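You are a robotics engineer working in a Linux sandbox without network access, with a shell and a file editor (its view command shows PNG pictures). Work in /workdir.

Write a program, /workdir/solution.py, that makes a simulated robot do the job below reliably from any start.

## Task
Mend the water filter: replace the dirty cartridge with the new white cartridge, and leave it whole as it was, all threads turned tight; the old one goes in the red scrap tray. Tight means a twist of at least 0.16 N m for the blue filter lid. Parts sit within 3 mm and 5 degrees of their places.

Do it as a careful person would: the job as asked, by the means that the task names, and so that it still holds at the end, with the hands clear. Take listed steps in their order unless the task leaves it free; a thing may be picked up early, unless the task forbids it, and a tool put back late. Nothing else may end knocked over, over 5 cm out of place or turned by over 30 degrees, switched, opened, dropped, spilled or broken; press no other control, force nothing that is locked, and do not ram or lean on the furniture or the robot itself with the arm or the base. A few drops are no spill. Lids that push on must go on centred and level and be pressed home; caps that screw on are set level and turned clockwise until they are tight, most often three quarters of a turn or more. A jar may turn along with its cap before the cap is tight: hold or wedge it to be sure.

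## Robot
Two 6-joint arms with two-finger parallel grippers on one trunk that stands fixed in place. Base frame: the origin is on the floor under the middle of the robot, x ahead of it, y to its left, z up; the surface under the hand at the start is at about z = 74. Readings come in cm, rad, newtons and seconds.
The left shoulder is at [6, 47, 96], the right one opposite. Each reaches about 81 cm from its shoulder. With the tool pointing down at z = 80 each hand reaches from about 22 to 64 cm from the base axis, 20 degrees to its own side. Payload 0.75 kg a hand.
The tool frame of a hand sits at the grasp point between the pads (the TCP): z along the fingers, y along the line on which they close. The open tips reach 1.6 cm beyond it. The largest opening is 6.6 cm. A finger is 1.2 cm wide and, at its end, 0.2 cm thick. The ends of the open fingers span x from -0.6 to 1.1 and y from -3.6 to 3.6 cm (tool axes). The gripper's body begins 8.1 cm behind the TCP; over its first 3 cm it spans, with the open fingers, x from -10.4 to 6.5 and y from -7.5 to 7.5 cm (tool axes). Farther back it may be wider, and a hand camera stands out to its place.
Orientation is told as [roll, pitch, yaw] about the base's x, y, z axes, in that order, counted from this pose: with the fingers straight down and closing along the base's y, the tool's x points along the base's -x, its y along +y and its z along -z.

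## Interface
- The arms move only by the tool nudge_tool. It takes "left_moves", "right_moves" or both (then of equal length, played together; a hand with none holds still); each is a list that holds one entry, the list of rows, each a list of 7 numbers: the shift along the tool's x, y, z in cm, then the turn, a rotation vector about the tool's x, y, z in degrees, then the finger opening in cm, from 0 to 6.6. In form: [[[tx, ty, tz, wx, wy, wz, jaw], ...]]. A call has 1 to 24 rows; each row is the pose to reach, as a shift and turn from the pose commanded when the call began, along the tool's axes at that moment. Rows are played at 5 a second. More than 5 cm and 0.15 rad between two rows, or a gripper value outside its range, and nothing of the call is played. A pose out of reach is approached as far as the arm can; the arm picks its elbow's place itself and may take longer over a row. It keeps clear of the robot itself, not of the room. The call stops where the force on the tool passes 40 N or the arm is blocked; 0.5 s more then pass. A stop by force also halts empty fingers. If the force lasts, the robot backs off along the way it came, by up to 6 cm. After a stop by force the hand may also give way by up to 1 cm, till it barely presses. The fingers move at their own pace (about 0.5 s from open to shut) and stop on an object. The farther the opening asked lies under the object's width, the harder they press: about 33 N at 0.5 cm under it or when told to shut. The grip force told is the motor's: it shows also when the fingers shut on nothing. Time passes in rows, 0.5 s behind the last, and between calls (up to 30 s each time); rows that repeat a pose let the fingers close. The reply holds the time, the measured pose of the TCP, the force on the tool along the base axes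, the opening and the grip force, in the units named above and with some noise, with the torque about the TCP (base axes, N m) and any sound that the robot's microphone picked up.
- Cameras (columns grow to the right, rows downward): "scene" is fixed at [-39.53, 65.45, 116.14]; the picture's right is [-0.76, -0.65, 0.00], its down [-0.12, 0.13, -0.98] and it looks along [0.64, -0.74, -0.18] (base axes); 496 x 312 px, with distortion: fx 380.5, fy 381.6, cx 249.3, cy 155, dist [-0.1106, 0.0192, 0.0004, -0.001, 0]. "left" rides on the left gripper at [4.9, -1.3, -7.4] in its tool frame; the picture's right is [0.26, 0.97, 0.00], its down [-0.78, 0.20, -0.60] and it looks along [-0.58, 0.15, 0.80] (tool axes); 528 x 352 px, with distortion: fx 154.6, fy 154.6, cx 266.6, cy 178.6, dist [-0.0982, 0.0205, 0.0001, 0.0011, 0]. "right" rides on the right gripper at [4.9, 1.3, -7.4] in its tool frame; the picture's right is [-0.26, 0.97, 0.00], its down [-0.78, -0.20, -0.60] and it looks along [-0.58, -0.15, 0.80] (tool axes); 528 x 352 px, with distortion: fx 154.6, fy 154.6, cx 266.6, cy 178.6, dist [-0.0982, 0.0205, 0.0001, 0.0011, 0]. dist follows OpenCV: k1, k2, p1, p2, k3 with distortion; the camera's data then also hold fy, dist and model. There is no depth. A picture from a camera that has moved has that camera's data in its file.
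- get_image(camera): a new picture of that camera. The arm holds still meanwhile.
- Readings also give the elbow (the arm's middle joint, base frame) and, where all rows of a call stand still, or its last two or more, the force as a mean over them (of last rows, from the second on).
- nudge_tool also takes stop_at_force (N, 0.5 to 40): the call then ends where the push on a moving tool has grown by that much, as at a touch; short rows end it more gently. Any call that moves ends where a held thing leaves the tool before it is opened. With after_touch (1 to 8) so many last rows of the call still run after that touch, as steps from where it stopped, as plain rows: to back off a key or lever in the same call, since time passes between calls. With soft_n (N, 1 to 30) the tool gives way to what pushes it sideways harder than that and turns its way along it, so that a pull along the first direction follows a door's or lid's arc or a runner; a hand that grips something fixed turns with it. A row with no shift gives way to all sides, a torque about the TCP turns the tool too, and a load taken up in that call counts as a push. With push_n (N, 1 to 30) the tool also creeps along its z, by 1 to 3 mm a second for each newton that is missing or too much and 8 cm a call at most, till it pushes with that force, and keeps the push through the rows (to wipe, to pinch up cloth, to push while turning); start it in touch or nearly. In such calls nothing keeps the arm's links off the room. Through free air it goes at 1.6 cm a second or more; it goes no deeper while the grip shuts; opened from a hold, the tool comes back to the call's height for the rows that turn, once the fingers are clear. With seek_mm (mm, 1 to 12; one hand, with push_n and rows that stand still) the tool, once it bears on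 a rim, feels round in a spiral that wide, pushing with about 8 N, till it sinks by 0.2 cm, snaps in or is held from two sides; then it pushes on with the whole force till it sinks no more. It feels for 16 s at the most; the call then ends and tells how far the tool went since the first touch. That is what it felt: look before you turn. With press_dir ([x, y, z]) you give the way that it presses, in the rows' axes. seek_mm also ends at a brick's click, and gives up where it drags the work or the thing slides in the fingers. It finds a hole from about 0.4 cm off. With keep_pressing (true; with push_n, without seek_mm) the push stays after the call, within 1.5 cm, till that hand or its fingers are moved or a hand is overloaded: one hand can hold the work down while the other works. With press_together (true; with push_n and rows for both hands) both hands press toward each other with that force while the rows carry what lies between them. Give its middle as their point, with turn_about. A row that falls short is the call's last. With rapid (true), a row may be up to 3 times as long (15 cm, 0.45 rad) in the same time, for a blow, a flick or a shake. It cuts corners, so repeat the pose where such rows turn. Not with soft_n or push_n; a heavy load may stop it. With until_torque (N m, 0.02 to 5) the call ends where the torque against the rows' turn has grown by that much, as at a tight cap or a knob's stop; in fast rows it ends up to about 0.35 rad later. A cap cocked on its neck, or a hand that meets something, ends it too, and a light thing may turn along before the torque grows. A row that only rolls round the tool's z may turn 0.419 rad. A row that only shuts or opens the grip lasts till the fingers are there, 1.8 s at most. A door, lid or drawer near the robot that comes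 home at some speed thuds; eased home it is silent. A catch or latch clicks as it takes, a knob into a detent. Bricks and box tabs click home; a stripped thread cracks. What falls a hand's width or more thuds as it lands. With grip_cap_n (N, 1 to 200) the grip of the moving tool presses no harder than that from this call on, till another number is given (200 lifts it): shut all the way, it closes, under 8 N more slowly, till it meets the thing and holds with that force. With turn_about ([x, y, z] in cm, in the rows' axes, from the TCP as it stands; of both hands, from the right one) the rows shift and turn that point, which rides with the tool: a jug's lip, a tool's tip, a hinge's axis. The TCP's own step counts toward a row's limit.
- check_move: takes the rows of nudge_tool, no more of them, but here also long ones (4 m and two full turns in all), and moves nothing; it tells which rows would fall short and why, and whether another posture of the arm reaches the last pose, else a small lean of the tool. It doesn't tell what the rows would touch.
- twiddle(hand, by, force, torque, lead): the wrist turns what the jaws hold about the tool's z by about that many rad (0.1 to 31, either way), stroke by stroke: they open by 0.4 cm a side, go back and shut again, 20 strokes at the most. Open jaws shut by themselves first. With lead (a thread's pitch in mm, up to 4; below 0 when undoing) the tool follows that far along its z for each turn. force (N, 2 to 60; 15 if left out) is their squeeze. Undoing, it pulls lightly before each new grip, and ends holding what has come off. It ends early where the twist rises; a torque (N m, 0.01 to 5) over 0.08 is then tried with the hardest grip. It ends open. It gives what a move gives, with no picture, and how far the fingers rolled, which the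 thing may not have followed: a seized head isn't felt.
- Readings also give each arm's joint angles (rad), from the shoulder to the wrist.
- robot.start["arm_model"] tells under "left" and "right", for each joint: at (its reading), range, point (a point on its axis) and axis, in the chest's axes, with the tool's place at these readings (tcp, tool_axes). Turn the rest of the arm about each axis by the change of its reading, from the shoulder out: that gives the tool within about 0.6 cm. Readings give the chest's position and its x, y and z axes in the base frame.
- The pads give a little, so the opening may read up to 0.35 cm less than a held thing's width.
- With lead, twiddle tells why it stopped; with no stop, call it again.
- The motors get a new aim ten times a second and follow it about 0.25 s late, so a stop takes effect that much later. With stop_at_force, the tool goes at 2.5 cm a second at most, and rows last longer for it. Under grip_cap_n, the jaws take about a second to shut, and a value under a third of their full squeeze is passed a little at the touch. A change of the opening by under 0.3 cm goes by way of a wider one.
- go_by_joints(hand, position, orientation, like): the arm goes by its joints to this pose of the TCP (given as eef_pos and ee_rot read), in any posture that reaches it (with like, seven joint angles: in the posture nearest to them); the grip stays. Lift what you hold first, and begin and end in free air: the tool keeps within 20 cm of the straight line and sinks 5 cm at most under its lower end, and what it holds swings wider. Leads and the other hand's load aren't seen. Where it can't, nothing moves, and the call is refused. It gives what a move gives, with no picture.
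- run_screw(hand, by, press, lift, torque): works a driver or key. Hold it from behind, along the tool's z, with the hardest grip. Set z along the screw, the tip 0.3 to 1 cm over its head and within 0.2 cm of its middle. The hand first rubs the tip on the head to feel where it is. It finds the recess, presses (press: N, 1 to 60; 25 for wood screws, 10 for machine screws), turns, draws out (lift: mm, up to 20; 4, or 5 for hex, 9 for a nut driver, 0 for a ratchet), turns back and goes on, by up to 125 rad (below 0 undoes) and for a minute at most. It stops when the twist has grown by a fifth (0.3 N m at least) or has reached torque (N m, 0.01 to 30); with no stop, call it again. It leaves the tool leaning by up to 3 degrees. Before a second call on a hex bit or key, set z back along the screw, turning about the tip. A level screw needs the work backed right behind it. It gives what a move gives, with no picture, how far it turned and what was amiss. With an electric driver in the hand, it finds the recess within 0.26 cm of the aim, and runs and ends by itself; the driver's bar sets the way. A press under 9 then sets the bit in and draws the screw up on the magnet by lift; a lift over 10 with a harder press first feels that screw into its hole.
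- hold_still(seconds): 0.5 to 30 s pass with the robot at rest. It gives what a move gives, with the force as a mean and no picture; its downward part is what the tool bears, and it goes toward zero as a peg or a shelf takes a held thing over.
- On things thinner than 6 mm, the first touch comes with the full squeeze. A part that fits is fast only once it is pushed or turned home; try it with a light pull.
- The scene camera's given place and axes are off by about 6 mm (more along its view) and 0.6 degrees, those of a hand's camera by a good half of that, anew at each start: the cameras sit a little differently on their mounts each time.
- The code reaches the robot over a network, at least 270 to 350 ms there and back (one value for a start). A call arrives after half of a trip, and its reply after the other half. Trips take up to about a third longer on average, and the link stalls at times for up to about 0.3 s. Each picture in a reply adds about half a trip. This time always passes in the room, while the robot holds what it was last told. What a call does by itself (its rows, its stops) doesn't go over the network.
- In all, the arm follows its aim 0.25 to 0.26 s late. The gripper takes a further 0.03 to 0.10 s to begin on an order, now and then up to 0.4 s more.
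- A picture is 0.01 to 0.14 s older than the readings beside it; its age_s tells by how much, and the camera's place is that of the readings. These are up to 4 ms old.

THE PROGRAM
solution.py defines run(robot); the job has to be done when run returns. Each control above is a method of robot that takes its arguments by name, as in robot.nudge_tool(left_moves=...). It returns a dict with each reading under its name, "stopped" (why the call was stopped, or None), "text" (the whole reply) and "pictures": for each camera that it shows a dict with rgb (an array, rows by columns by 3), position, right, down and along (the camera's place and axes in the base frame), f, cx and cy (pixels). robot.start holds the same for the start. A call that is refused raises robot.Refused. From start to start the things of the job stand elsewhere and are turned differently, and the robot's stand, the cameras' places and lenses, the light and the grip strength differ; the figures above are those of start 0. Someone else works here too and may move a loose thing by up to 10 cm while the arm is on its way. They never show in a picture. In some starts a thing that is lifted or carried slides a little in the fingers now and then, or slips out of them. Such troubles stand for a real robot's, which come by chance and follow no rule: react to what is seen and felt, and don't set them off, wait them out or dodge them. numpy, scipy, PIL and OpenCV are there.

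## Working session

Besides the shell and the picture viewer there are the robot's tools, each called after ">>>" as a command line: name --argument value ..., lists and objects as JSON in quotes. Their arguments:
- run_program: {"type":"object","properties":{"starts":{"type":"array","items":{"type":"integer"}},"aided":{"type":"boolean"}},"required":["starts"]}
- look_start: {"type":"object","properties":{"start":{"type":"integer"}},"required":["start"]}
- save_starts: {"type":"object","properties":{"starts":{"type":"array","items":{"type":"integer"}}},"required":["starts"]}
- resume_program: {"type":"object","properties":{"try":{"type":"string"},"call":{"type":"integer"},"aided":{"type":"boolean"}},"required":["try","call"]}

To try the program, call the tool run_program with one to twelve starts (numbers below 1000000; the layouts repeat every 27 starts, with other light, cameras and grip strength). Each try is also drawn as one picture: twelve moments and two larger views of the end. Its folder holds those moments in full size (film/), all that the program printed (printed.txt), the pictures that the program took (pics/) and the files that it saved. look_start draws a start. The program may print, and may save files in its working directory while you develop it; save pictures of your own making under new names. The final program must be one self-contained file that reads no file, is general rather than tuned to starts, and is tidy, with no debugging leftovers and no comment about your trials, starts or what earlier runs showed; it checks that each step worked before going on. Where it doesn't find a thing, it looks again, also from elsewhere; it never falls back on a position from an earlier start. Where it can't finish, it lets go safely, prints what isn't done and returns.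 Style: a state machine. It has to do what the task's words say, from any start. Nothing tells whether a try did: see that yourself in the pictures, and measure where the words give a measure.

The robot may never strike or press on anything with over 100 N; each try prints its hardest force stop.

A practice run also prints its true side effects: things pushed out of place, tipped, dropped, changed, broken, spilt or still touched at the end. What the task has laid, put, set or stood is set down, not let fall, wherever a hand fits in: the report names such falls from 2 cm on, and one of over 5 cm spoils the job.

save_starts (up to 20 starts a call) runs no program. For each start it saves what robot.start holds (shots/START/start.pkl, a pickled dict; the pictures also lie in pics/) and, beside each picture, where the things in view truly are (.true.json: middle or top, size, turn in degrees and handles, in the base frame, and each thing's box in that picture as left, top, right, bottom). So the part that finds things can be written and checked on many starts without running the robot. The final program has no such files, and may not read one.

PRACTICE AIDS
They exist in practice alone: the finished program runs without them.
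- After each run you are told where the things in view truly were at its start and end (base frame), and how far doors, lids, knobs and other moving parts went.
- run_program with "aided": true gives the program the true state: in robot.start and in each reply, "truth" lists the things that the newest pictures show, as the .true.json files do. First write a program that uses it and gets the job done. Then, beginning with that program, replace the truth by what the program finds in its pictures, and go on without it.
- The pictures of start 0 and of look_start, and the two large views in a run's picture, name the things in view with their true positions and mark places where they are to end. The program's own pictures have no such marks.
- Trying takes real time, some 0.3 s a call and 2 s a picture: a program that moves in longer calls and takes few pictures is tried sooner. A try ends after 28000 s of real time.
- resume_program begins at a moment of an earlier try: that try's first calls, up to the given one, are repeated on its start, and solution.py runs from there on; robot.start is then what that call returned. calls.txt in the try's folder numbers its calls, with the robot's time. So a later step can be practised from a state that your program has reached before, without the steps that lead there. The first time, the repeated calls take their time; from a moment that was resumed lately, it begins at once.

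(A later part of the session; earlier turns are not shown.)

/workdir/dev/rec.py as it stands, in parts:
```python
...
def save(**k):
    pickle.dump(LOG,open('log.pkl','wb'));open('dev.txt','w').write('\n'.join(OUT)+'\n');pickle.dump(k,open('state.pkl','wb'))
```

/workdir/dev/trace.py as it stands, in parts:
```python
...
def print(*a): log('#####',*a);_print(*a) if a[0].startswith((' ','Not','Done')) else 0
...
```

>>> run_program --starts '[99,100,101,102,103,104,105,106,107,108,109,110]' --aided false

```text
start 99: the program ran to its end; ended at 585 s after 340 calls; force stops 0; side effects: none; picture: runs/035_start99/film.png
truly, at the start (base frame, cm): water filter housing middle [44.9, -11.6, 80.5], turned -81.0 degrees; white cartridge middle [45.7, 3.2, 80.1], turned -75.0 degrees; blue filter lid middle [44.9, -11.6, 89.7], turned -81.0 degrees; dirty cartridge middle [44.9, -11.6, 83.7], turned -81.0 degrees; scrap tray top [44.0, -32.0, 74.4], turned -90.0 degrees; cap holder middle [35.0, 2.0, 75.1], turned -90.0 degrees; red scrap tray middle [44.0, -32.0, 75.5], turned -90.0 degrees; leaflet middle [67.6, -38.7, 87.3], turned -97.0 degrees; brown pizza box lid flap middle [45.5, 26.2, 74.1], turned to 0.0 degrees (shut 90.0, open 0.0)
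truly, at the end (base frame, cm): water filter housing middle [44.9, -11.5, 80.5], turned -81.0 degrees; white cartridge middle [44.8, -11.5, 83.7], turned -104.0 degrees; blue filter lid middle [44.9, -11.5, 89.7], turned -16.0 degrees; dirty cartridge middle [43.9, -31.8, 80.5], turned -102.0 degrees; scrap tray top [44.0, -32.0, 74.4], turned -90.0 degrees; brown pizza box right lid wing middle [34.2, 37.7, 74.1], turned to 0.0 degrees (shut 90.0, open 0.0); red scrap tray middle [44.0, -32.0, 75.5], turned -90.0 degrees; brown pizza box lid middle [45.5, 38.0, 74.1], turned to 0.0 degrees (shut 90.0, open 0.0); brown pizza box back wall middle [45.5, 50.3, 74.1], turned to -0.0 degrees (shut 90.0, open 0.0); brown pizza box lid flap middle [45.5, 26.2, 74.1], turned to 0.0 degrees (shut 90.0, open 0.0); brown pizza box left lid wing middle [56.8, 37.7, 74.1], turned to 0.0 degrees (shut 90.0, open 0.0); leaflet middle [67.6, -38.7, 87.3], turned -97.0 degrees; brown pizza box middle [45.5, 63.2, 74.1], turned 180.0 degrees
truly, parts that move: brown pizza box lid flap turns from 90 (shut) to 0 (open) degrees: 0 at the start, 0 to 0 on the way, 0 at the end; brown pizza box right lid wing turns from 90 (shut) to 0 (open) degrees: 0 at the start, 0 to 0 on the way, 0 at the end; brown pizza box lid turns from 90 (shut) to 0 (open) degrees: 0 at the start, 0 to 0 on the way, 0 at the end; brown pizza box left lid wing turns from 90 (shut) to 0 (open) degrees: 0 at the start, 0 to 0 on the way, 0 at the end; brown pizza box back wall turns from 90 (shut) to 0 (open) degrees: -0 at the start, -0 to -0 on the way, -0 at the end; brown pizza box left back ear turns from 90 (shut) to 0 (open) degrees: 0 at the start, 0 to 0 on the way, 0 at the end; brown pizza box right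 back ear turns from 90 (shut) to 0 (open) degrees: 0 at the start, 0 to 0 on the way, 0 at the end; brown pizza box right side turns from 90 (shut) to 0 (open) degrees: 0 at the start, 0 to 0 on the way, 0 at the end
survey
unscrew
park_lid
park_cap
scrap_old
insert_new
refit_cap
set_lid
tighten
  the lid bears a twist of 0.54 N m
put_back
withdraw

start 100: the program ran to its end; ended at 661 s after 384 calls; force stops 0; side effects: none; picture: runs/035_start100/film.png
truly, at the start (base frame, cm): water filter housing middle [44.6, -10.7, 80.5], turned -90.0 degrees; white cartridge middle [55.6, 9.0, 80.1], turned -163.0 degrees; blue filter lid middle [44.6, -10.7, 89.7], turned -90.0 degrees; dirty cartridge middle [44.6, -10.7, 83.7], turned -90.0 degrees; scrap tray top [44.0, -32.0, 74.4], turned -90.0 degrees; cap holder middle [35.0, 2.0, 75.1], turned -90.0 degrees; brown pizza box lid flap middle [45.5, 26.2, 74.1], turned to 0.0 degrees (shut 90.0, open 0.0); red scrap tray middle [44.0, -32.0, 75.5], turned -90.0 degrees; brown pizza box right lid wing middle [34.2, 37.7, 74.1], turned to 0.0 degrees (shut 90.0, open 0.0); brown pizza box lid middle [45.5, 38.1, 74.1], turned to 0.0 degrees (shut 90.0, open 0.0)
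truly, at the end (base frame, cm): water filter housing middle [44.6, -10.6, 80.5], turned -88.0 degrees; white cartridge middle [44.6, -10.6, 83.7], turned 161.0 degrees; yellow centring cap middle [44.5, -10.6, 90.1], turned -87.0 degrees; blue filter lid middle [44.6, -10.6, 89.7], turned -23.0 degrees; dirty cartridge middle [43.8, -31.9, 80.5], turned -110.0 degrees; scrap tray top [44.0, -32.0, 74.4], turned -90.0 degrees; brown pizza box right lid wing middle [34.2, 37.7, 74.1], turned to 0.0 degrees (shut 90.0, open 0.0); red scrap tray middle [44.0, -32.0, 75.5], turned -90.0 degrees; brown pizza box lid middle [45.5, 38.1, 74.1], turned to 0.0 degrees (shut 90.0, open 0.0); brown pizza box lid flap middle [45.5, 26.2, 74.1], turned to 0.0 degrees (shut 90.0, open 0.0); brown pizza box back wall middle [45.5, 50.4, 74.1], turned to -0.0 degrees (shut 90.0, open 0.0); brown pizza box left lid wing middle [56.8, 37.7, 74.1], turned to 0.0 degrees (shut 90.0, open 0.0); leaflet middle [65.6, -40.6, 87.3], turned -87.0 degrees; brown pizza box middle [45.5, 63.2, 74.1], turned -180.0 degrees
truly, parts that move: brown pizza box lid flap turns from 90 (shut) to 0 (open) degrees: 0 at the start, 0 to 0 on the way, 0 at the end; brown pizza box right lid wing turns from 90 (shut) to 0 (open) degrees: 0 at the start, 0 to 0 on the way, 0 at the end; brown pizza box lid turns from 90 (shut) to 0 (open) degrees: 0 at the start, 0 to 0 on the way, 0 at the end; brown pizza box left lid wing turns from 90 (shut) to 0 (open) degrees: 0 at the start, 0 to 0 on the way, 0 at the end; brown pizza box back wall turns from 90 (shut) to 0 (open) degrees: -0 at the start, -0 to -0 on the way, -0 at the end; brown pizza box left back ear turns from 90 (shut) to 0 (open) degrees: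 0 at the start, 0 to 0 on the way, 0 at the end; brown pizza box right back ear turns from 90 (shut) to 0 (open) degrees: 0 at the start, 0 to 0 on the way, 0 at the end; brown pizza box right side turns from 90 (shut) to 0 (open) degrees: 0 at the start, 0 to 0 on the way, 0 at the end
survey
unscrew
park_lid
park_cap
scrap_old
insert_new
refit_cap
set_lid
tighten
  the lid bears a twist of 0.58 N m
put_back
withdraw

start 101: the program ran to its end; ended at 630 s after 382 calls; force stops 0; side effects: none; picture: runs/035_start101/film.png
truly, at the start (base frame, cm): water filter housing middle [49.5, -15.4, 80.5], turned -83.0 degrees; white cartridge middle [38.8, 10.8, 80.1], turned 68.0 degrees; blue filter lid middle [49.5, -15.4, 89.7], turned -83.0 degrees; dirty cartridge middle [49.5, -15.4, 83.7], turned -83.0 degrees; scrap tray top [44.0, -37.0, 74.4], turned -90.0 degrees; cap holder middle [35.0, -3.0, 75.1], turned -90.0 degrees; brown pizza box lid flap middle [45.5, 21.2, 74.1], turned to 0.0 degrees (shut 90.0, open 0.0); red scrap tray middle [44.0, -37.0, 75.5], turned -90.0 degrees; brown pizza box right lid wing middle [34.2, 32.7, 74.1], turned to 0.0 degrees (shut 90.0, open 0.0); brown pizza box lid middle [45.5, 33.0, 74.1], turned to 0.0 degrees (shut 90.0, open 0.0)
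truly, at the end (base frame, cm): water filter housing middle [49.6, -15.8, 80.5], turned -79.0 degrees; white cartridge middle [49.5, -15.8, 83.7], turned 47.0 degrees; blue filter lid middle [49.6, -15.8, 89.7], turned -17.0 degrees; dirty cartridge middle [43.9, -36.8, 80.5], turned -96.0 degrees; scrap tray top [44.0, -37.0, 74.4], turned -90.0 degrees; brown pizza box right lid wing middle [34.2, 32.7, 74.1], turned to 0.0 degrees (shut 90.0, open 0.0); brown pizza box right back ear middle [33.2, 45.4, 74.1], turned to 0.0 degrees (shut 90.0, open 0.0); red scrap tray middle [44.0, -37.0, 75.5], turned -90.0 degrees; brown pizza box lid middle [45.5, 33.0, 74.1], turned to 0.0 degrees (shut 90.0, open 0.0); brown pizza box back wall middle [45.5, 45.3, 74.1], turned to -0.0 degrees (shut 90.0, open 0.0); brown pizza box right side middle [33.2, 58.2, 74.1], turned to 0.0 degrees (shut 90.0, open 0.0); brown pizza box lid flap middle [45.5, 21.2, 74.1], turned to 0.0 degrees (shut 90.0, open 0.0); brown pizza box middle [45.5, 58.2, 74.1], turned 180.0 degrees; brown pizza box left lid wing middle [56.8, 32.7, 74.1], turned to 0.0 degrees (shut 90.0, open 0.0); brown pizza box left back ear middle [57.8, 45.4, 74.1], turned to 0.0 degrees (shut 90.0, open 0.0); brown pizza box left side middle [57.8, 58.2, 74.1], turned to 0.0 degrees (shut 90.0, open 0.0)
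truly, parts that move: brown pizza box lid flap turns from 90 (shut) to 0 (open) degrees: 0 at the start, 0 to 0 on the way, 0 at the end; brown pizza box right lid wing turns from 90 (shut) to 0 (open) degrees: 0 at the start, 0 to 0 on the way, 0 at the end; brown pizza box lid turns from 90 (shut) to 0 (open) degrees: 0 at the start, 0 to 0 on the way, 0 at the end; brown pizza box left lid wing turns from 90 (shut) to 0 (open) degrees: 0 at the start, 0 to 0 on the way, 0 at the end; brown pizza box back wall turns from 90 (shut) to 0 (open) degrees: -0 at the start, -0 to -0 on the way, -0 at the end; brown pizza box right back ear turns from 90 (shut) to 0 (open) degrees: 0 at the start, 0 to 0 on the way, 0 at the end; brown pizza box left back ear turns from 90 (shut) to 0 (open) degrees: 0 at the start, 0 to 0 on the way, 0 at the end; brown pizza box right side turns from 90 (shut) to 0 (open) degrees: 0 at the start, 0 to 0 on the way, 0 at the end
survey
unscrew
park_lid
park_cap
scrap_old
insert_new
refit_cap
set_lid
tighten
  the lid bears a twist of 0.37 N m
put_back
withdraw

start 102: the program ran to its end; ended at 710 s after 422 calls; force stops 0; side effects: none; picture: runs/035_start102/film.png
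truly, at the start (base frame, cm): water filter housing middle [52.2, -11.5, 80.5], turned -118.0 degrees; white cartridge middle [45.5, 3.6, 80.1], turned 14.0 degrees; blue filter lid middle [52.2, -11.5, 89.7], turned -118.0 degrees; dirty cartridge middle [52.2, -11.5, 83.7], turned -118.0 degrees; scrap tray top [44.0, -32.0, 74.4], turned -90.0 degrees; cap holder middle [35.0, 2.0, 75.1], turned -90.0 degrees; brown pizza box lid flap middle [45.5, 26.2, 74.1], turned to 0.0 degrees (shut 90.0, open 0.0); red scrap tray middle [44.0, -32.0, 75.5], turned -90.0 degrees
truly, at the end (base frame, cm): water filter housing middle [52.3, -11.1, 80.5], turned -120.0 degrees; white cartridge middle [52.3, -11.2, 83.7], turned -3.0 degrees; blue filter lid middle [52.3, -11.1, 89.7], turned -38.0 degrees; dirty cartridge middle [44.2, -32.1, 80.5], turned -134.0 degrees; scrap tray top [44.0, -32.0, 74.4], turned -90.0 degrees; brown pizza box right lid wing middle [34.2, 37.7, 74.1], turned to 0.0 degrees (shut 90.0, open 0.0); red scrap tray middle [44.0, -32.0, 75.5], turned -90.0 degrees; brown pizza box lid middle [45.5, 38.1, 74.1], turned to 0.0 degrees (shut 90.0, open 0.0); brown pizza box back wall middle [45.5, 50.4, 74.1], turned to -0.0 degrees (shut 90.0, open 0.0); brown pizza box lid flap middle [45.5, 26.2, 74.1], turned to 0.0 degrees (shut 90.0, open 0.0); brown pizza box left lid wing middle [56.8, 37.7, 74.1], turned to 0.0 degrees (shut 90.0, open 0.0)
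truly, parts that move: brown pizza box lid flap turns from 90 (shut) to 0 (open) degrees: 0 at the start, 0 to 0 on the way, 0 at the end; brown pizza box right lid wing turns from 90 (shut) to 0 (open) degrees: 0 at the start, 0 to 0 on the way, 0 at the end; brown pizza box lid turns from 90 (shut) to 0 (open) degrees: 0 at the start, 0 to 0 on the way, 0 at the end; brown pizza box left lid wing turns from 90 (shut) to 0 (open) degrees: 0 at the start, 0 to 0 on the way, 0 at the end; brown pizza box left back ear turns from 90 (shut) to 0 (open) degrees: 0 at the start, 0 to 0 on the way, 0 at the end; brown pizza box back wall turns from 90 (shut) to 0 (open) degrees: -0 at the start, -0 to -0 on the way, -0 at the end; brown pizza box right back ear turns from 90 (shut) to 0 (open) degrees: 0 at the start, 0 to 0 on the way, 0 at the end; brown pizza box right side turns from 90 (shut) to 0 (open) degrees: 0 at the start, 0 to 0 on the way, 0 at the end
survey
unscrew
park_lid
park_cap
scrap_old
insert_new
refit_cap
set_lid
tighten
  the lid bears a twist of 0.51 N m
put_back
withdraw

start 103: the program ran to its end; ended at 638 s after 373 calls; force stops 0; side effects: none; picture: runs/035_start103/film.png
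truly, at the start (base frame, cm): water filter housing middle [41.5, -12.1, 80.5], turned -72.0 degrees; white cartridge middle [50.9, 7.2, 80.1], turned -27.0 degrees; blue filter lid middle [41.5, -12.1, 89.7], turned -72.0 degrees; dirty cartridge middle [41.5, -12.1, 83.7], turned -72.0 degrees; scrap tray top [44.0, -32.0, 74.4], turned -90.0 degrees; cap holder middle [35.0, 2.0, 75.1], turned -90.0 degrees; brown pizza box lid flap middle [45.5, 26.2, 74.1], turned to 0.0 degrees (shut 90.0, open 0.0); brown pizza box right lid wing middle [34.2, 37.7, 74.1], turned to 0.0 degrees (shut 90.0, open 0.0); brown pizza box lid middle [45.5, 38.1, 74.1], turned to 0.0 degrees (shut 90.0, open 0.0); red scrap tray middle [44.0, -32.0, 75.5], turned -90.0 degrees
truly, at the end (base frame, cm): water filter housing middle [41.5, -12.0, 80.5], turned -71.0 degrees; white cartridge middle [41.4, -12.0, 83.7], turned -32.0 degrees; blue filter lid middle [41.5, -12.0, 89.7], turned 164.0 degrees; dirty cartridge middle [44.1, -32.1, 80.5], turned -95.0 degrees; scrap tray top [44.0, -32.0, 74.4], turned -90.0 degrees; brown pizza box right lid wing middle [34.2, 37.7, 74.1], turned to 0.0 degrees (shut 90.0, open 0.0); red scrap tray middle [44.0, -32.0, 75.5], turned -90.0 degrees; brown pizza box lid middle [45.5, 38.1, 74.1], turned to 0.0 degrees (shut 90.0, open 0.0); brown pizza box right back ear middle [33.2, 50.4, 74.1], turned to 0.0 degrees (shut 90.0, open 0.0); brown pizza box back wall middle [45.5, 50.4, 74.1], turned to -0.0 degrees (shut 90.0, open 0.0); brown pizza box lid flap middle [45.5, 26.2, 74.1], turned to 0.0 degrees (shut 90.0, open 0.0); brown pizza box left lid wing middle [56.8, 37.7, 74.1], turned to 0.0 degrees (shut 90.0, open 0.0);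 brown pizza box middle [45.5, 63.2, 74.1], turned -180.0 degrees
truly, parts that move: brown pizza box lid flap turns from 90 (shut) to 0 (open) degrees: 0 at the start, 0 to 0 on the way, 0 at the end; brown pizza box right lid wing turns from 90 (shut) to 0 (open) degrees: 0 at the start, 0 to 0 on the way, 0 at the end; brown pizza box lid turns from 90 (shut) to 0 (open) degrees: 0 at the start, 0 to 0 on the way, 0 at the end; brown pizza box left lid wing turns from 90 (shut) to 0 (open) degrees: 0 at the start, 0 to 0 on the way, 0 at the end; brown pizza box back wall turns from 90 (shut) to 0 (open) degrees: -0 at the start, -0 to -0 on the way, -0 at the end; brown pizza box left back ear turns from 90 (shut) to 0 (open) degrees: 0 at the start, 0 to 0 on the way, 0 at the end; brown pizza box right back ear turns from 90 (shut) to 0 (open) degrees: 0 at the start, 0 to 0 on the way, 0 at the end; brown pizza box right side turns from 90 (shut) to 0 (open) degrees: 0 at the start, 0 to 0 on the way, 0 at the end
survey
unscrew
park_lid
park_cap
  the centring cap does not go home
recover
park_cap
scrap_old
insert_new
refit_cap
set_lid
tighten
  the lid bears a twist of 0.41 N m
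put_back
withdraw

start 104: the program ran to its end; ended at 668 s after 403 calls; force stops 0; side effects: none; picture: runs/035_start104/film.png
truly, at the start (base frame, cm): water filter housing middle [51.6, -13.3, 80.5], turned -104.0 degrees; white cartridge middle [53.6, 1.0, 80.1], turned 40.0 degrees; blue filter lid middle [51.6, -13.3, 89.7], turned -104.0 degrees; dirty cartridge middle [51.6, -13.3, 83.7], turned -104.0 degrees; scrap tray top [44.0, -32.0, 74.4], turned -90.0 degrees; cap holder middle [35.0, 2.0, 75.1], turned -90.0 degrees; red scrap tray middle [44.0, -32.0, 75.5], turned -90.0 degrees; brown pizza box lid flap middle [45.5, 26.2, 74.1], turned to 0.0 degrees (shut 90.0, open 0.0)
truly, at the end (base frame, cm): water filter housing middle [51.9, -13.3, 80.5], turned -104.0 degrees; white cartridge middle [51.9, -13.2, 83.7], turned 32.0 degrees; blue filter lid middle [51.9, -13.3, 89.7], turned -40.0 degrees; dirty cartridge middle [43.9, -32.0, 80.5], turned -120.0 degrees; scrap tray top [44.0, -32.0, 74.4], turned -90.0 degrees; brown pizza box right lid wing middle [34.2, 37.7, 74.1], turned to 0.0 degrees (shut 90.0, open 0.0); red scrap tray middle [44.0, -32.0, 75.5], turned -90.0 degrees; brown pizza box lid middle [45.5, 38.0, 74.1], turned to 0.0 degrees (shut 90.0, open 0.0); brown pizza box lid flap middle [45.5, 26.2, 74.1], turned to 0.0 degrees (shut 90.0, open 0.0); brown pizza box back wall middle [45.5, 50.3, 74.1], turned to -0.0 degrees (shut 90.0, open 0.0); brown pizza box left lid wing middle [56.8, 37.7, 74.1], turned to 0.0 degrees (shut 90.0, open 0.0); brown pizza box middle [45.5, 63.2, 74.1], turned 180.0 degrees
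truly, parts that move: brown pizza box lid flap turns from 90 (shut) to 0 (open) degrees: 0 at the start, 0 to 0 on the way, 0 at the end; brown pizza box right lid wing turns from 90 (shut) to 0 (open) degrees: 0 at the start, 0 to 0 on the way, 0 at the end; brown pizza box lid turns from 90 (shut) to 0 (open) degrees: 0 at the start, 0 to 0 on the way, 0 at the end; brown pizza box left lid wing turns from 90 (shut) to 0 (open) degrees: 0 at the start, 0 to 0 on the way, 0 at the end; brown pizza box back wall turns from 90 (shut) to 0 (open) degrees: -0 at the start, -0 to -0 on the way, -0 at the end; brown pizza box left back ear turns from 90 (shut) to 0 (open) degrees: 0 at the start, 0 to 0 on the way, 0 at the end; brown pizza box right back ear turns from 90 (shut) to 0 (open) degrees: 0 at the start, 0 to 0 on the way, 0 at the end; brown pizza box right side turns from 90 (shut) to 0 (open) degrees: 0 at the start, 0 to 0 on the way, 0 at the end
survey
unscrew
park_lid
park_cap
scrap_old
insert_new
refit_cap
set_lid
tighten
  the lid bears a twist of 0.67 N m
put_back
withdraw

start 105: the program ran to its end; ended at 601 s after 354 calls; force stops 0; side effects: none; picture: runs/035_start105/film.png
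truly, at the start (base frame, cm): water filter housing middle [40.5, -12.8, 80.5], turned -74.0 degrees; white cartridge middle [40.2, 10.5, 80.1], turned -41.0 degrees; blue filter lid middle [40.5, -12.8, 89.7], turned -74.0 degrees; dirty cartridge middle [40.5, -12.8, 83.7], turned -74.0 degrees; scrap tray top [39.0, -32.0, 74.4], turned -90.0 degrees; cap holder middle [30.0, 2.0, 75.1], turned -90.0 degrees; red scrap tray middle [39.0, -32.0, 75.5], turned -90.0 degrees; leaflet middle [62.2, -40.2, 87.3], turned -86.0 degrees; brown pizza box lid flap middle [40.5, 26.2, 74.1], turned to 0.0 degrees (shut 90.0, open 0.0)
truly, at the end (base frame, cm): water filter housing middle [40.4, -12.7, 80.5], turned -73.0 degrees; white cartridge middle [40.4, -12.8, 83.7], turned -57.0 degrees; blue filter lid middle [40.4, -12.7, 89.7], turned -3.0 degrees; dirty cartridge middle [39.0, -32.1, 80.5], turned -71.0 degrees; scrap tray top [39.0, -32.0, 74.4], turned -90.0 degrees; red scrap tray middle [39.0, -32.0, 75.5], turned -90.0 degrees; brown pizza box right lid wing middle [29.2, 37.7, 74.1], turned to 0.0 degrees (shut 90.0, open 0.0); brown pizza box lid middle [40.5, 38.0, 74.1], turned to 0.0 degrees (shut 90.0, open 0.0); brown pizza box lid flap middle [40.5, 26.2, 74.1], turned to 0.0 degrees (shut 90.0, open 0.0); brown pizza box right back ear middle [28.2, 50.4, 74.1], turned to 0.0 degrees (shut 90.0, open 0.0); brown pizza box back wall middle [40.5, 50.3, 74.1], turned to -0.0 degrees (shut 90.0, open 0.0); leaflet middle [62.2, -40.2, 87.3], turned -86.0 degrees; brown pizza box left lid wing middle [51.8, 37.7, 74.1], turned to 0.0 degrees (shut 90.0, open 0.0); brown pizza box left back ear middle [52.8, 50.4, 74.1], turned to 0.0 degrees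 (shut 90.0, open 0.0); brown pizza box right side middle [28.2, 63.2, 74.1], turned to 0.0 degrees (shut 90.0, open 0.0); brown pizza box middle [40.5, 63.2, 74.1], turned 180.0 degrees
truly, parts that move: brown pizza box lid flap turns from 90 (shut) to 0 (open) degrees: 0 at the start, 0 to 0 on the way, 0 at the end; brown pizza box lid turns from 90 (shut) to 0 (open) degrees: 0 at the start, 0 to 0 on the way, 0 at the end; brown pizza box right lid wing turns from 90 (shut) to 0 (open) degrees: 0 at the start, 0 to 0 on the way, 0 at the end; brown pizza box left lid wing turns from 90 (shut) to 0 (open) degrees: 0 at the start, 0 to 0 on the way, 0 at the end; brown pizza box back wall turns from 90 (shut) to 0 (open) degrees: -0 at the start, -0 to -0 on the way, -0 at the end; brown pizza box left back ear turns from 90 (shut) to 0 (open) degrees: 0 at the start, 0 to 0 on the way, 0 at the end; brown pizza box right back ear turns from 90 (shut) to 0 (open) degrees: 0 at the start, 0 to 0 on the way, 0 at the end; brown pizza box right side turns from 90 (shut) to 0 (open) degrees: 0 at the start, 0 to 0 on the way, 0 at the end
survey
unscrew
park_lid
park_cap
scrap_old
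insert_new
refit_cap
set_lid
tighten
  the lid bears a twist of 0.58 N m
put_back
withdraw

start 106: the program ran to its end; ended at 703 s after 400 calls; force stops 0; side effects: none; picture: runs/035_start106/film.png
truly, at the start (base frame, cm): water filter housing middle [49.1, -13.1, 80.5], turned -121.0 degrees; white cartridge middle [55.9, 2.7, 80.1], turned 80.0 degrees; blue filter lid middle [49.1, -13.1, 89.7], turned -121.0 degrees; dirty cartridge middle [49.1, -13.1, 83.7], turned -121.0 degrees; scrap tray top [44.0, -32.0, 74.4], turned -90.0 degrees; cap holder middle [35.0, 2.0, 75.1], turned -90.0 degrees; red scrap tray middle [44.0, -32.0, 75.5], turned -90.0 degrees; brown pizza box lid flap middle [45.5, 26.2, 74.1], turned to 0.0 degrees (shut 90.0, open 0.0); leaflet middle [73.5, -39.0, 87.3], turned -91.0 degrees
truly, at the end (base frame, cm): water filter housing middle [49.2, -12.8, 80.5], turned -122.0 degrees; white cartridge middle [49.2, -12.8, 83.7], turned 72.0 degrees; blue filter lid middle [49.2, -12.8, 89.7], turned -32.0 degrees; dirty cartridge middle [43.8, -31.9, 80.5], turned -140.0 degrees; scrap tray top [44.0, -32.0, 74.4], turned -90.0 degrees; brown pizza box right lid wing middle [34.2, 37.7, 74.1], turned to 0.0 degrees (shut 90.0, open 0.0); red scrap tray middle [44.0, -32.0, 75.5], turned -90.0 degrees; brown pizza box lid middle [45.5, 38.0, 74.1], turned to 0.0 degrees (shut 90.0, open 0.0); brown pizza box back wall middle [45.5, 50.3, 74.1], turned to -0.0 degrees (shut 90.0, open 0.0); brown pizza box lid flap middle [45.5, 26.2, 74.1], turned to 0.0 degrees (shut 90.0, open 0.0); brown pizza box left lid wing middle [56.8, 37.7, 74.1], turned to 0.0 degrees (shut 90.0, open 0.0); brown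 pizza box middle [45.5, 63.2, 74.1], turned 180.0 degrees; leaflet middle [73.5, -39.0, 87.3], turned -91.0 degrees
truly, parts that move: brown pizza box lid flap turns from 90 (shut) to 0 (open) degrees: 0 at the start, 0 to 0 on the way, 0 at the end; brown pizza box right lid wing turns from 90 (shut) to 0 (open) degrees: 0 at the start, 0 to 0 on the way, 0 at the end; brown pizza box lid turns from 90 (shut) to 0 (open) degrees: 0 at the start, 0 to 0 on the way, 0 at the end; brown pizza box left lid wing turns from 90 (shut) to 0 (open) degrees: 0 at the start, 0 to 0 on the way, 0 at the end; brown pizza box left back ear turns from 90 (shut) to 0 (open) degrees: 0 at the start, 0 to 0 on the way, 0 at the end; brown pizza box back wall turns from 90 (shut) to 0 (open) degrees: -0 at the start, -0 to -0 on the way, -0 at the end; brown pizza box right back ear turns from 90 (shut) to 0 (open) degrees: 0 at the start, 0 to 0 on the way, 0 at the end; brown pizza box right side turns from 90 (shut) to 0 (open) degrees: 0 at the start, 0 to 0 on the way, 0 at the end
survey
unscrew
park_lid
park_cap
scrap_old
insert_new
refit_cap
set_lid
tighten
  the lid bears a twist of 0.41 N m
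put_back
withdraw

start 107: the program ran to its end; ended at 577 s after 350 calls; force stops 0; side effects: none; picture: runs/035_start107/film.png
truly, at the start (base frame, cm): water filter housing middle [45.3, -16.9, 80.5], turned -91.0 degrees; white cartridge middle [43.2, 9.2, 80.1], turned 96.0 degrees; blue filter lid middle [45.3, -16.9, 89.7], turned -91.0 degrees; dirty cartridge middle [45.3, -16.9, 83.7], turned -91.0 degrees; scrap tray top [39.0, -37.0, 74.4], turned -90.0 degrees; cap holder middle [30.0, -3.0, 75.1], turned -90.0 degrees; red scrap tray middle [39.0, -37.0, 75.5], turned -90.0 degrees; brown pizza box lid flap middle [40.5, 21.2, 74.1], turned to 0.0 degrees (shut 90.0, open 0.0); brown pizza box right lid wing middle [29.2, 32.7, 74.1], turned to 0.0 degrees (shut 90.0, open 0.0)
truly, at the end (base frame, cm): water filter housing middle [45.4, -16.8, 80.5], turned -91.0 degrees; white cartridge middle [45.4, -16.8, 83.7], turned 77.0 degrees; blue filter lid middle [45.4, -16.8, 89.7], turned -29.0 degrees; dirty cartridge middle [38.9, -36.8, 80.5], turned -112.0 degrees; scrap tray top [39.0, -37.0, 74.4], turned -90.0 degrees; red scrap tray middle [39.0, -37.0, 75.5], turned -90.0 degrees; brown pizza box right lid wing middle [29.2, 32.7, 74.1], turned to 0.0 degrees (shut 90.0, open 0.0); brown pizza box lid middle [40.5, 33.1, 74.1], turned to 0.0 degrees (shut 90.0, open 0.0); brown pizza box back wall middle [40.5, 45.4, 74.1], turned to -0.0 degrees (shut 90.0, open 0.0); brown pizza box lid flap middle [40.5, 21.2, 74.1], turned to 0.0 degrees (shut 90.0, open 0.0); brown pizza box left lid wing middle [51.8, 32.7, 74.1], turned to 0.0 degrees (shut 90.0, open 0.0); brown pizza box middle [40.5, 58.2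, 74.1], turned -180.0 degrees; leaflet middle [67.0, -43.9, 87.3], turned -92.0 degrees
truly, parts that move: brown pizza box lid flap turns from 90 (shut) to 0 (open) degrees: 0 at the start, 0 to 0 on the way, 0 at the end; brown pizza box right lid wing turns from 90 (shut) to 0 (open) degrees: 0 at the start, 0 to 0 on the way, 0 at the end; brown pizza box lid turns from 90 (shut) to 0 (open) degrees: 0 at the start, 0 to 0 on the way, 0 at the end; brown pizza box left lid wing turns from 90 (shut) to 0 (open) degrees: 0 at the start, 0 to 0 on the way, 0 at the end; brown pizza box back wall turns from 90 (shut) to 0 (open) degrees: -0 at the start, -0 to -0 on the way, -0 at the end; brown pizza box right back ear turns from 90 (shut) to 0 (open) degrees: 0 at the start, 0 to 0 on the way, 0 at the end; brown pizza box left back ear turns from 90 (shut) to 0 (open) degrees: 0 at the start, 0 to 0 on the way, 0 at the end; brown pizza box left side turns from 90 (shut) to 0 (open) degrees: 0 at the start, 0 to 0 on the way, 0 at the end
survey
unscrew
park_lid
park_cap
scrap_old
insert_new
refit_cap
set_lid
tighten
  the lid bears a twist of 0.43 N m
put_back
withdraw

start 108: the program ran to its end; ended at 594 s after 341 calls; force stops 0; side effects: none; picture: runs/035_start108/film.png
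truly, at the start (base frame, cm): water filter housing middle [47.5, -15.0, 80.5], turned -78.0 degrees; white cartridge middle [50.7, 1.0, 80.1], turned -59.0 degrees; blue filter lid middle [47.5, -15.0, 89.7], turned -78.0 degrees; dirty cartridge middle [47.5, -15.0, 83.7], turned -78.0 degrees; scrap tray top [39.0, -37.0, 74.4], turned -90.0 degrees; cap holder middle [30.0, -3.0, 75.1], turned -90.0 degrees; red scrap tray middle [39.0, -37.0, 75.5], turned -90.0 degrees; brown pizza box lid flap middle [40.5, 21.2, 74.1], turned to 0.0 degrees (shut 90.0, open 0.0); leaflet middle [73.2, -44.0, 87.3], turned -86.0 degrees; brown pizza box right lid wing middle [29.2, 32.7, 74.1], turned to 0.0 degrees (shut 90.0, open 0.0)
truly, at the end (base frame, cm): water filter housing middle [47.5, -14.9, 80.5], turned -78.0 degrees; white cartridge middle [47.5, -14.9, 83.7], turned -69.0 degrees; blue filter lid middle [47.5, -14.9, 89.7], turned -19.0 degrees; dirty cartridge middle [39.0, -36.9, 80.5], turned -75.0 degrees; scrap tray top [39.0, -37.0, 74.4], turned -90.0 degrees; red scrap tray middle [39.0, -37.0, 75.5], turned -90.0 degrees; brown pizza box right lid wing middle [29.2, 32.7, 74.1], turned to 0.0 degrees (shut 90.0, open 0.0); brown pizza box lid middle [40.5, 33.0, 74.1], turned to 0.0 degrees (shut 90.0, open 0.0); brown pizza box back wall middle [40.5, 45.3, 74.1], turned to -0.0 degrees (shut 90.0, open 0.0); brown pizza box lid flap middle [40.5, 21.2, 74.1], turned to 0.0 degrees (shut 90.0, open 0.0); brown pizza box left lid wing middle [51.8, 32.7, 74.1], turned to 0.0 degrees (shut 90.0, open 0.0); brown pizza box middle [40.5, 58.2, 74.1], turned 180.0 degrees; brown pizza box left side middle [52.8, 58.2, 74.1], turned to 0.0 degrees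 (shut 90.0, open 0.0); leaflet middle [73.2, -44.0, 87.3], turned -86.0 degrees
truly, parts that move: brown pizza box lid flap turns from 90 (shut) to 0 (open) degrees: 0 at the start, 0 to 0 on the way, 0 at the end; brown pizza box right lid wing turns from 90 (shut) to 0 (open) degrees: 0 at the start, 0 to 0 on the way, 0 at the end; brown pizza box lid turns from 90 (shut) to 0 (open) degrees: 0 at the start, 0 to 0 on the way, 0 at the end; brown pizza box left lid wing turns from 90 (shut) to 0 (open) degrees: 0 at the start, 0 to 0 on the way, 0 at the end; brown pizza box back wall turns from 90 (shut) to 0 (open) degrees: -0 at the start, -0 to -0 on the way, -0 at the end; brown pizza box right back ear turns from 90 (shut) to 0 (open) degrees: 0 at the start, 0 to 0 on the way, 0 at the end; brown pizza box left back ear turns from 90 (shut) to 0 (open) degrees: 0 at the start, 0 to 0 on the way, 0 at the end; brown pizza box right side turns from 90 (shut) to 0 (open) degrees: 0 at the start, 0 to 0 on the way, 0 at the end
survey
unscrew
park_lid
park_cap
scrap_old
insert_new
refit_cap
set_lid
tighten
  the lid bears a twist of 0.55 N m
put_back
withdraw

start 109: the program ran to its end; ended at 604 s after 354 calls; force stops 0; side effects: none; picture: runs/035_start109/film.png
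truly, at the start (base frame, cm): water filter housing middle [46.2, -13.2, 80.5], turned -119.0 degrees; white cartridge middle [49.3, 3.9, 80.1], turned -66.0 degrees; blue filter lid middle [46.2, -13.2, 89.7], turned -119.0 degrees; dirty cartridge middle [46.2, -13.2, 83.7], turned -119.0 degrees; scrap tray top [39.0, -32.0, 74.4], turned -90.0 degrees; cap holder middle [30.0, 2.0, 75.1], turned -90.0 degrees; brown pizza box lid flap middle [40.5, 26.2, 74.1], turned to 0.0 degrees (shut 90.0, open 0.0); red scrap tray middle [39.0, -32.0, 75.5], turned -90.0 degrees; brown pizza box right lid wing middle [29.2, 37.7, 74.1], turned to 0.0 degrees (shut 90.0, open 0.0); brown pizza box lid middle [40.5, 38.0, 74.1], turned to 0.0 degrees (shut 90.0, open 0.0)
truly, at the end (base frame, cm): water filter housing middle [46.2, -13.1, 80.5], turned -119.0 degrees; white cartridge middle [46.2, -13.2, 83.7], turned -76.0 degrees; blue filter lid middle [46.2, -13.1, 89.7], turned -72.0 degrees; dirty cartridge middle [39.0, -32.0, 80.5], turned -134.0 degrees; scrap tray top [39.0, -32.0, 74.4], turned -90.0 degrees; red scrap tray middle [39.0, -32.0, 75.5], turned -90.0 degrees; brown pizza box right lid wing middle [29.2, 37.7, 74.1], turned to 0.0 degrees (shut 90.0, open 0.0); brown pizza box lid middle [40.5, 38.0, 74.1], turned to 0.0 degrees (shut 90.0, open 0.0); brown pizza box lid flap middle [40.5, 26.2, 74.1], turned to 0.0 degrees (shut 90.0, open 0.0); brown pizza box back wall middle [40.5, 50.3, 74.1], turned to -0.0 degrees (shut 90.0, open 0.0); brown pizza box left lid wing middle [51.8, 37.7, 74.1], turned to 0.0 degrees (shut 90.0, open 0.0); brown pizza box middle [40.5, 63.2, 74.1], turned 180.0 degrees; leaflet middle [70.2, -39.0, 87.3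], turned -88.0 degrees; brown pizza box left side middle [52.8, 63.2, 74.1], turned to 0.0 degrees (shut 90.0, open 0.0)
truly, parts that move: brown pizza box lid flap turns from 90 (shut) to 0 (open) degrees: 0 at the start, 0 to 0 on the way, 0 at the end; brown pizza box right lid wing turns from 90 (shut) to 0 (open) degrees: 0 at the start, 0 to 0 on the way, 0 at the end; brown pizza box lid turns from 90 (shut) to 0 (open) degrees: 0 at the start, 0 to 0 on the way, 0 at the end; brown pizza box left lid wing turns from 90 (shut) to 0 (open) degrees: 0 at the start, 0 to 0 on the way, 0 at the end; brown pizza box back wall turns from 90 (shut) to 0 (open) degrees: -0 at the start, -0 to -0 on the way, -0 at the end; brown pizza box left back ear turns from 90 (shut) to 0 (open) degrees: 0 at the start, 0 to 0 on the way, 0 at the end; brown pizza box right back ear turns from 90 (shut) to 0 (open) degrees: 0 at the start, 0 to 0 on the way, 0 at the end; brown pizza box right side turns from 90 (shut) to 0 (open) degrees: 0 at the start, 0 to 0 on the way, 0 at the end
survey
unscrew
park_lid
park_cap
scrap_old
insert_new
refit_cap
set_lid
tighten
  the lid bears a twist of 0.49 N m
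put_back
withdraw

start 110: the program ran to its end; ended at 655 s after 394 calls; force stops 0; side effects: none; picture: runs/035_start110/film.png
truly, at the start (base frame, cm): water filter housing middle [47.2, -14.0, 80.5], turned -118.0 degrees; white cartridge middle [57.6, 5.9, 80.1], turned 77.0 degrees; blue filter lid middle [47.2, -14.0, 89.7], turned -118.0 degrees; dirty cartridge middle [47.2, -14.0, 83.7], turned -118.0 degrees; scrap tray top [39.0, -32.0, 74.4], turned -90.0 degrees; cap holder middle [30.0, 2.0, 75.1], turned -90.0 degrees; brown pizza box lid flap middle [40.5, 26.2, 74.1], turned to 0.0 degrees (shut 90.0, open 0.0); red scrap tray middle [39.0, -32.0, 75.5], turned -90.0 degrees
truly, at the end (base frame, cm): water filter housing middle [47.2, -13.7, 80.5], turned -120.0 degrees; white cartridge middle [47.2, -13.7, 83.7], turned 41.0 degrees; blue filter lid middle [47.2, -13.7, 89.7], turned -55.0 degrees; dirty cartridge middle [38.8, -32.1, 80.5], turned -112.0 degrees; scrap tray top [39.0, -32.0, 74.4], turned -90.0 degrees; red scrap tray middle [39.0, -32.0, 75.5], turned -90.0 degrees; brown pizza box right lid wing middle [29.2, 37.7, 74.1], turned to 0.0 degrees (shut 90.0, open 0.0); brown pizza box lid middle [40.5, 38.0, 74.1], turned to 0.0 degrees (shut 90.0, open 0.0); brown pizza box lid flap middle [40.5, 26.2, 74.1], turned to 0.0 degrees (shut 90.0, open 0.0); brown pizza box back wall middle [40.5, 50.3, 74.1], turned to -0.0 degrees (shut 90.0, open 0.0); brown pizza box left lid wing middle [51.8, 37.7, 74.1], turned to 0.0 degrees (shut 90.0, open 0.0); brown pizza box left back ear middle [52.8, 50.4, 74.1], turned to 0.0 degrees (shut 90.0, open 0.0); leaflet middle [67.9, -39.0, 87.3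], turned -90.0 degrees; brown pizza box middle [40.5, 63.2, 74.1], turned 180.0 degrees; brown pizza box left side middle [52.8, 63.2, 74.1], turned to 0.0 degrees (shut 90.0, open 0.0)
truly, parts that move: brown pizza box lid flap turns from 90 (shut) to 0 (open) degrees: 0 at the start, 0 to 0 on the way, 0 at the end; brown pizza box lid turns from 90 (shut) to 0 (open) degrees: 0 at the start, 0 to 0 on the way, 0 at the end; brown pizza box right lid wing turns from 90 (shut) to 0 (open) degrees: 0 at the start, 0 to 0 on the way, 0 at the end; brown pizza box left lid wing turns from 90 (shut) to 0 (open) degrees: 0 at the start, 0 to 0 on the way, 0 at the end; brown pizza box back wall turns from 90 (shut) to 0 (open) degrees: -0 at the start, -0 to -0 on the way, -0 at the end; brown pizza box left back ear turns from 90 (shut) to 0 (open) degrees: 0 at the start, 0 to 0 on the way, 0 at the end; brown pizza box left side turns from 90 (shut) to 0 (open) degrees: 0 at the start, 0 to 0 on the way, 0 at the end; brown pizza box right back ear turns from 90 (shut) to 0 (open) degrees: 0 at the start, 0 to 0 on the way, 0 at the end
survey
unscrew
park_lid
park_cap
scrap_old
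insert_new
refit_cap
set_lid
tighten
  the lid bears a twist of 0.54 N m
put_back
withdraw
```

View /workdir/runs/035_start103/film.png

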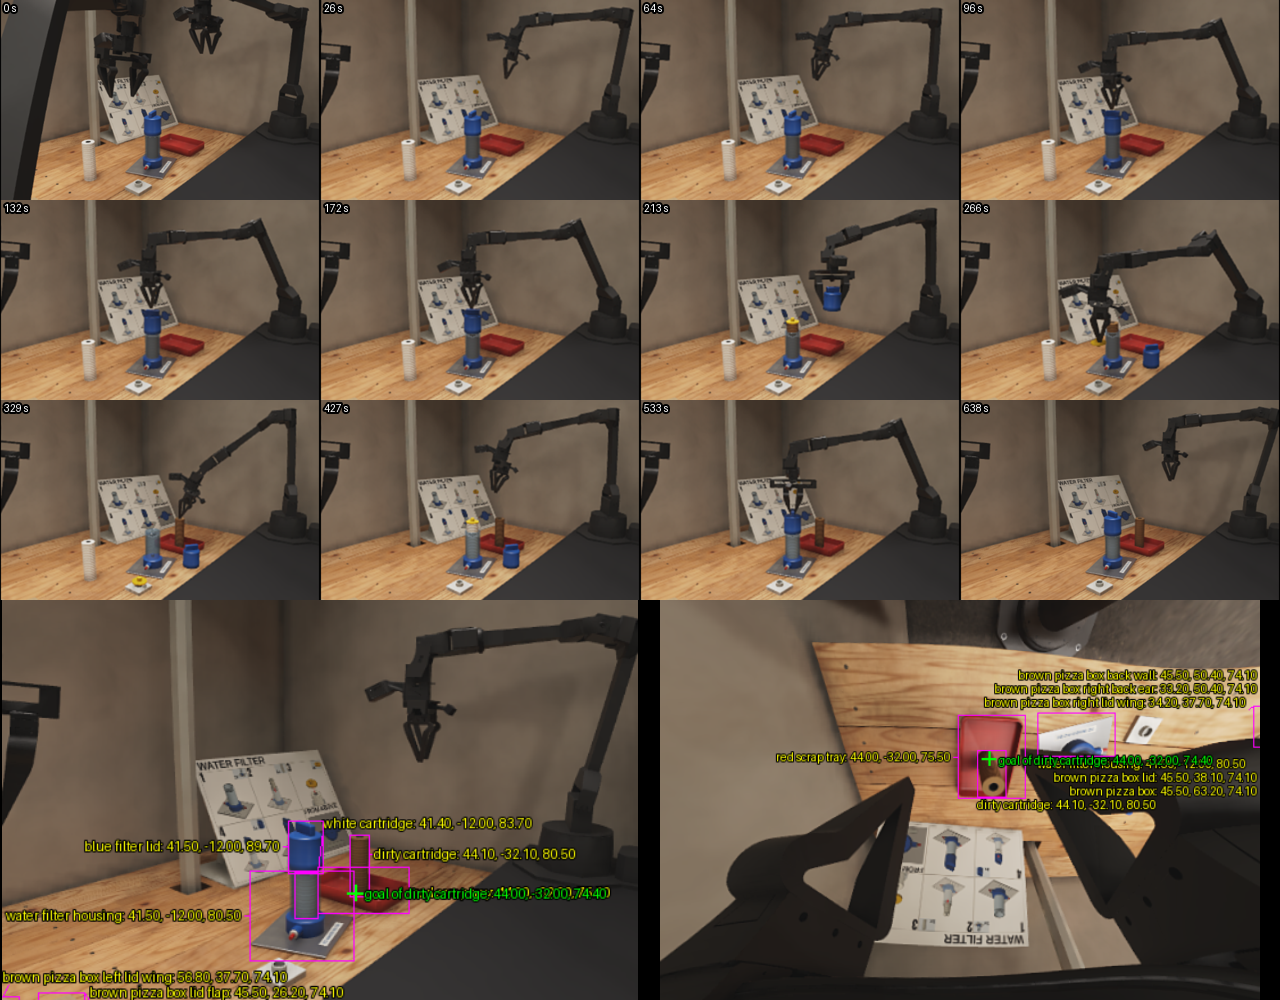

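```bash
cd /workdir; ls runs/035_start103 runs/035_start103/film; ls runs/035_start103/pics | tail -5; head -3 runs/035_start103/calls.txt | cut -c1-300; grep -il -E "crack|thud" runs/035_start*/calls.txt runs/035_start*/printed.txt
```

```text
runs/035_start103:
calls.txt
film
film.png
pics
printed.txt
solution.py

runs/035_start103/film:
00_0s.png
01_26s.png
02_64s.png
03_96s.png
04_132s.png
05_172s.png
06_213s.png
07_266s.png
08_329s.png
09_427s.png
10_533s.png
11_638s.png
392_right.png
403_right.json
403_right.png
416_right.json
416_right.png
1 0.2 s get_image
2 2.9 s nudge_tool
3 3.3 s get_image
```

```bash
cd /workdir && python3 - <<'E'
import glob
from PIL import Image, ImageDraw
ims=[]
for s in range(99,111):
    f=sorted(glob.glob(f'runs/035_start{s}/film/*.png'))[-1]
    im=Image.open(f).convert('RGB'); ImageDraw.Draw(im).text((4,4),str(s),fill='white'); ims.append(im)
w,h=ims[0].size; print(w,h)
sheet=Image.new('RGB',(3*w,4*h))
for i,im in enumerate(ims): sheet.paste(im,((i%3)*w,(i//3)*h))
sheet.save('/tmp/ends035.png')
E
```

```text
640 400
```

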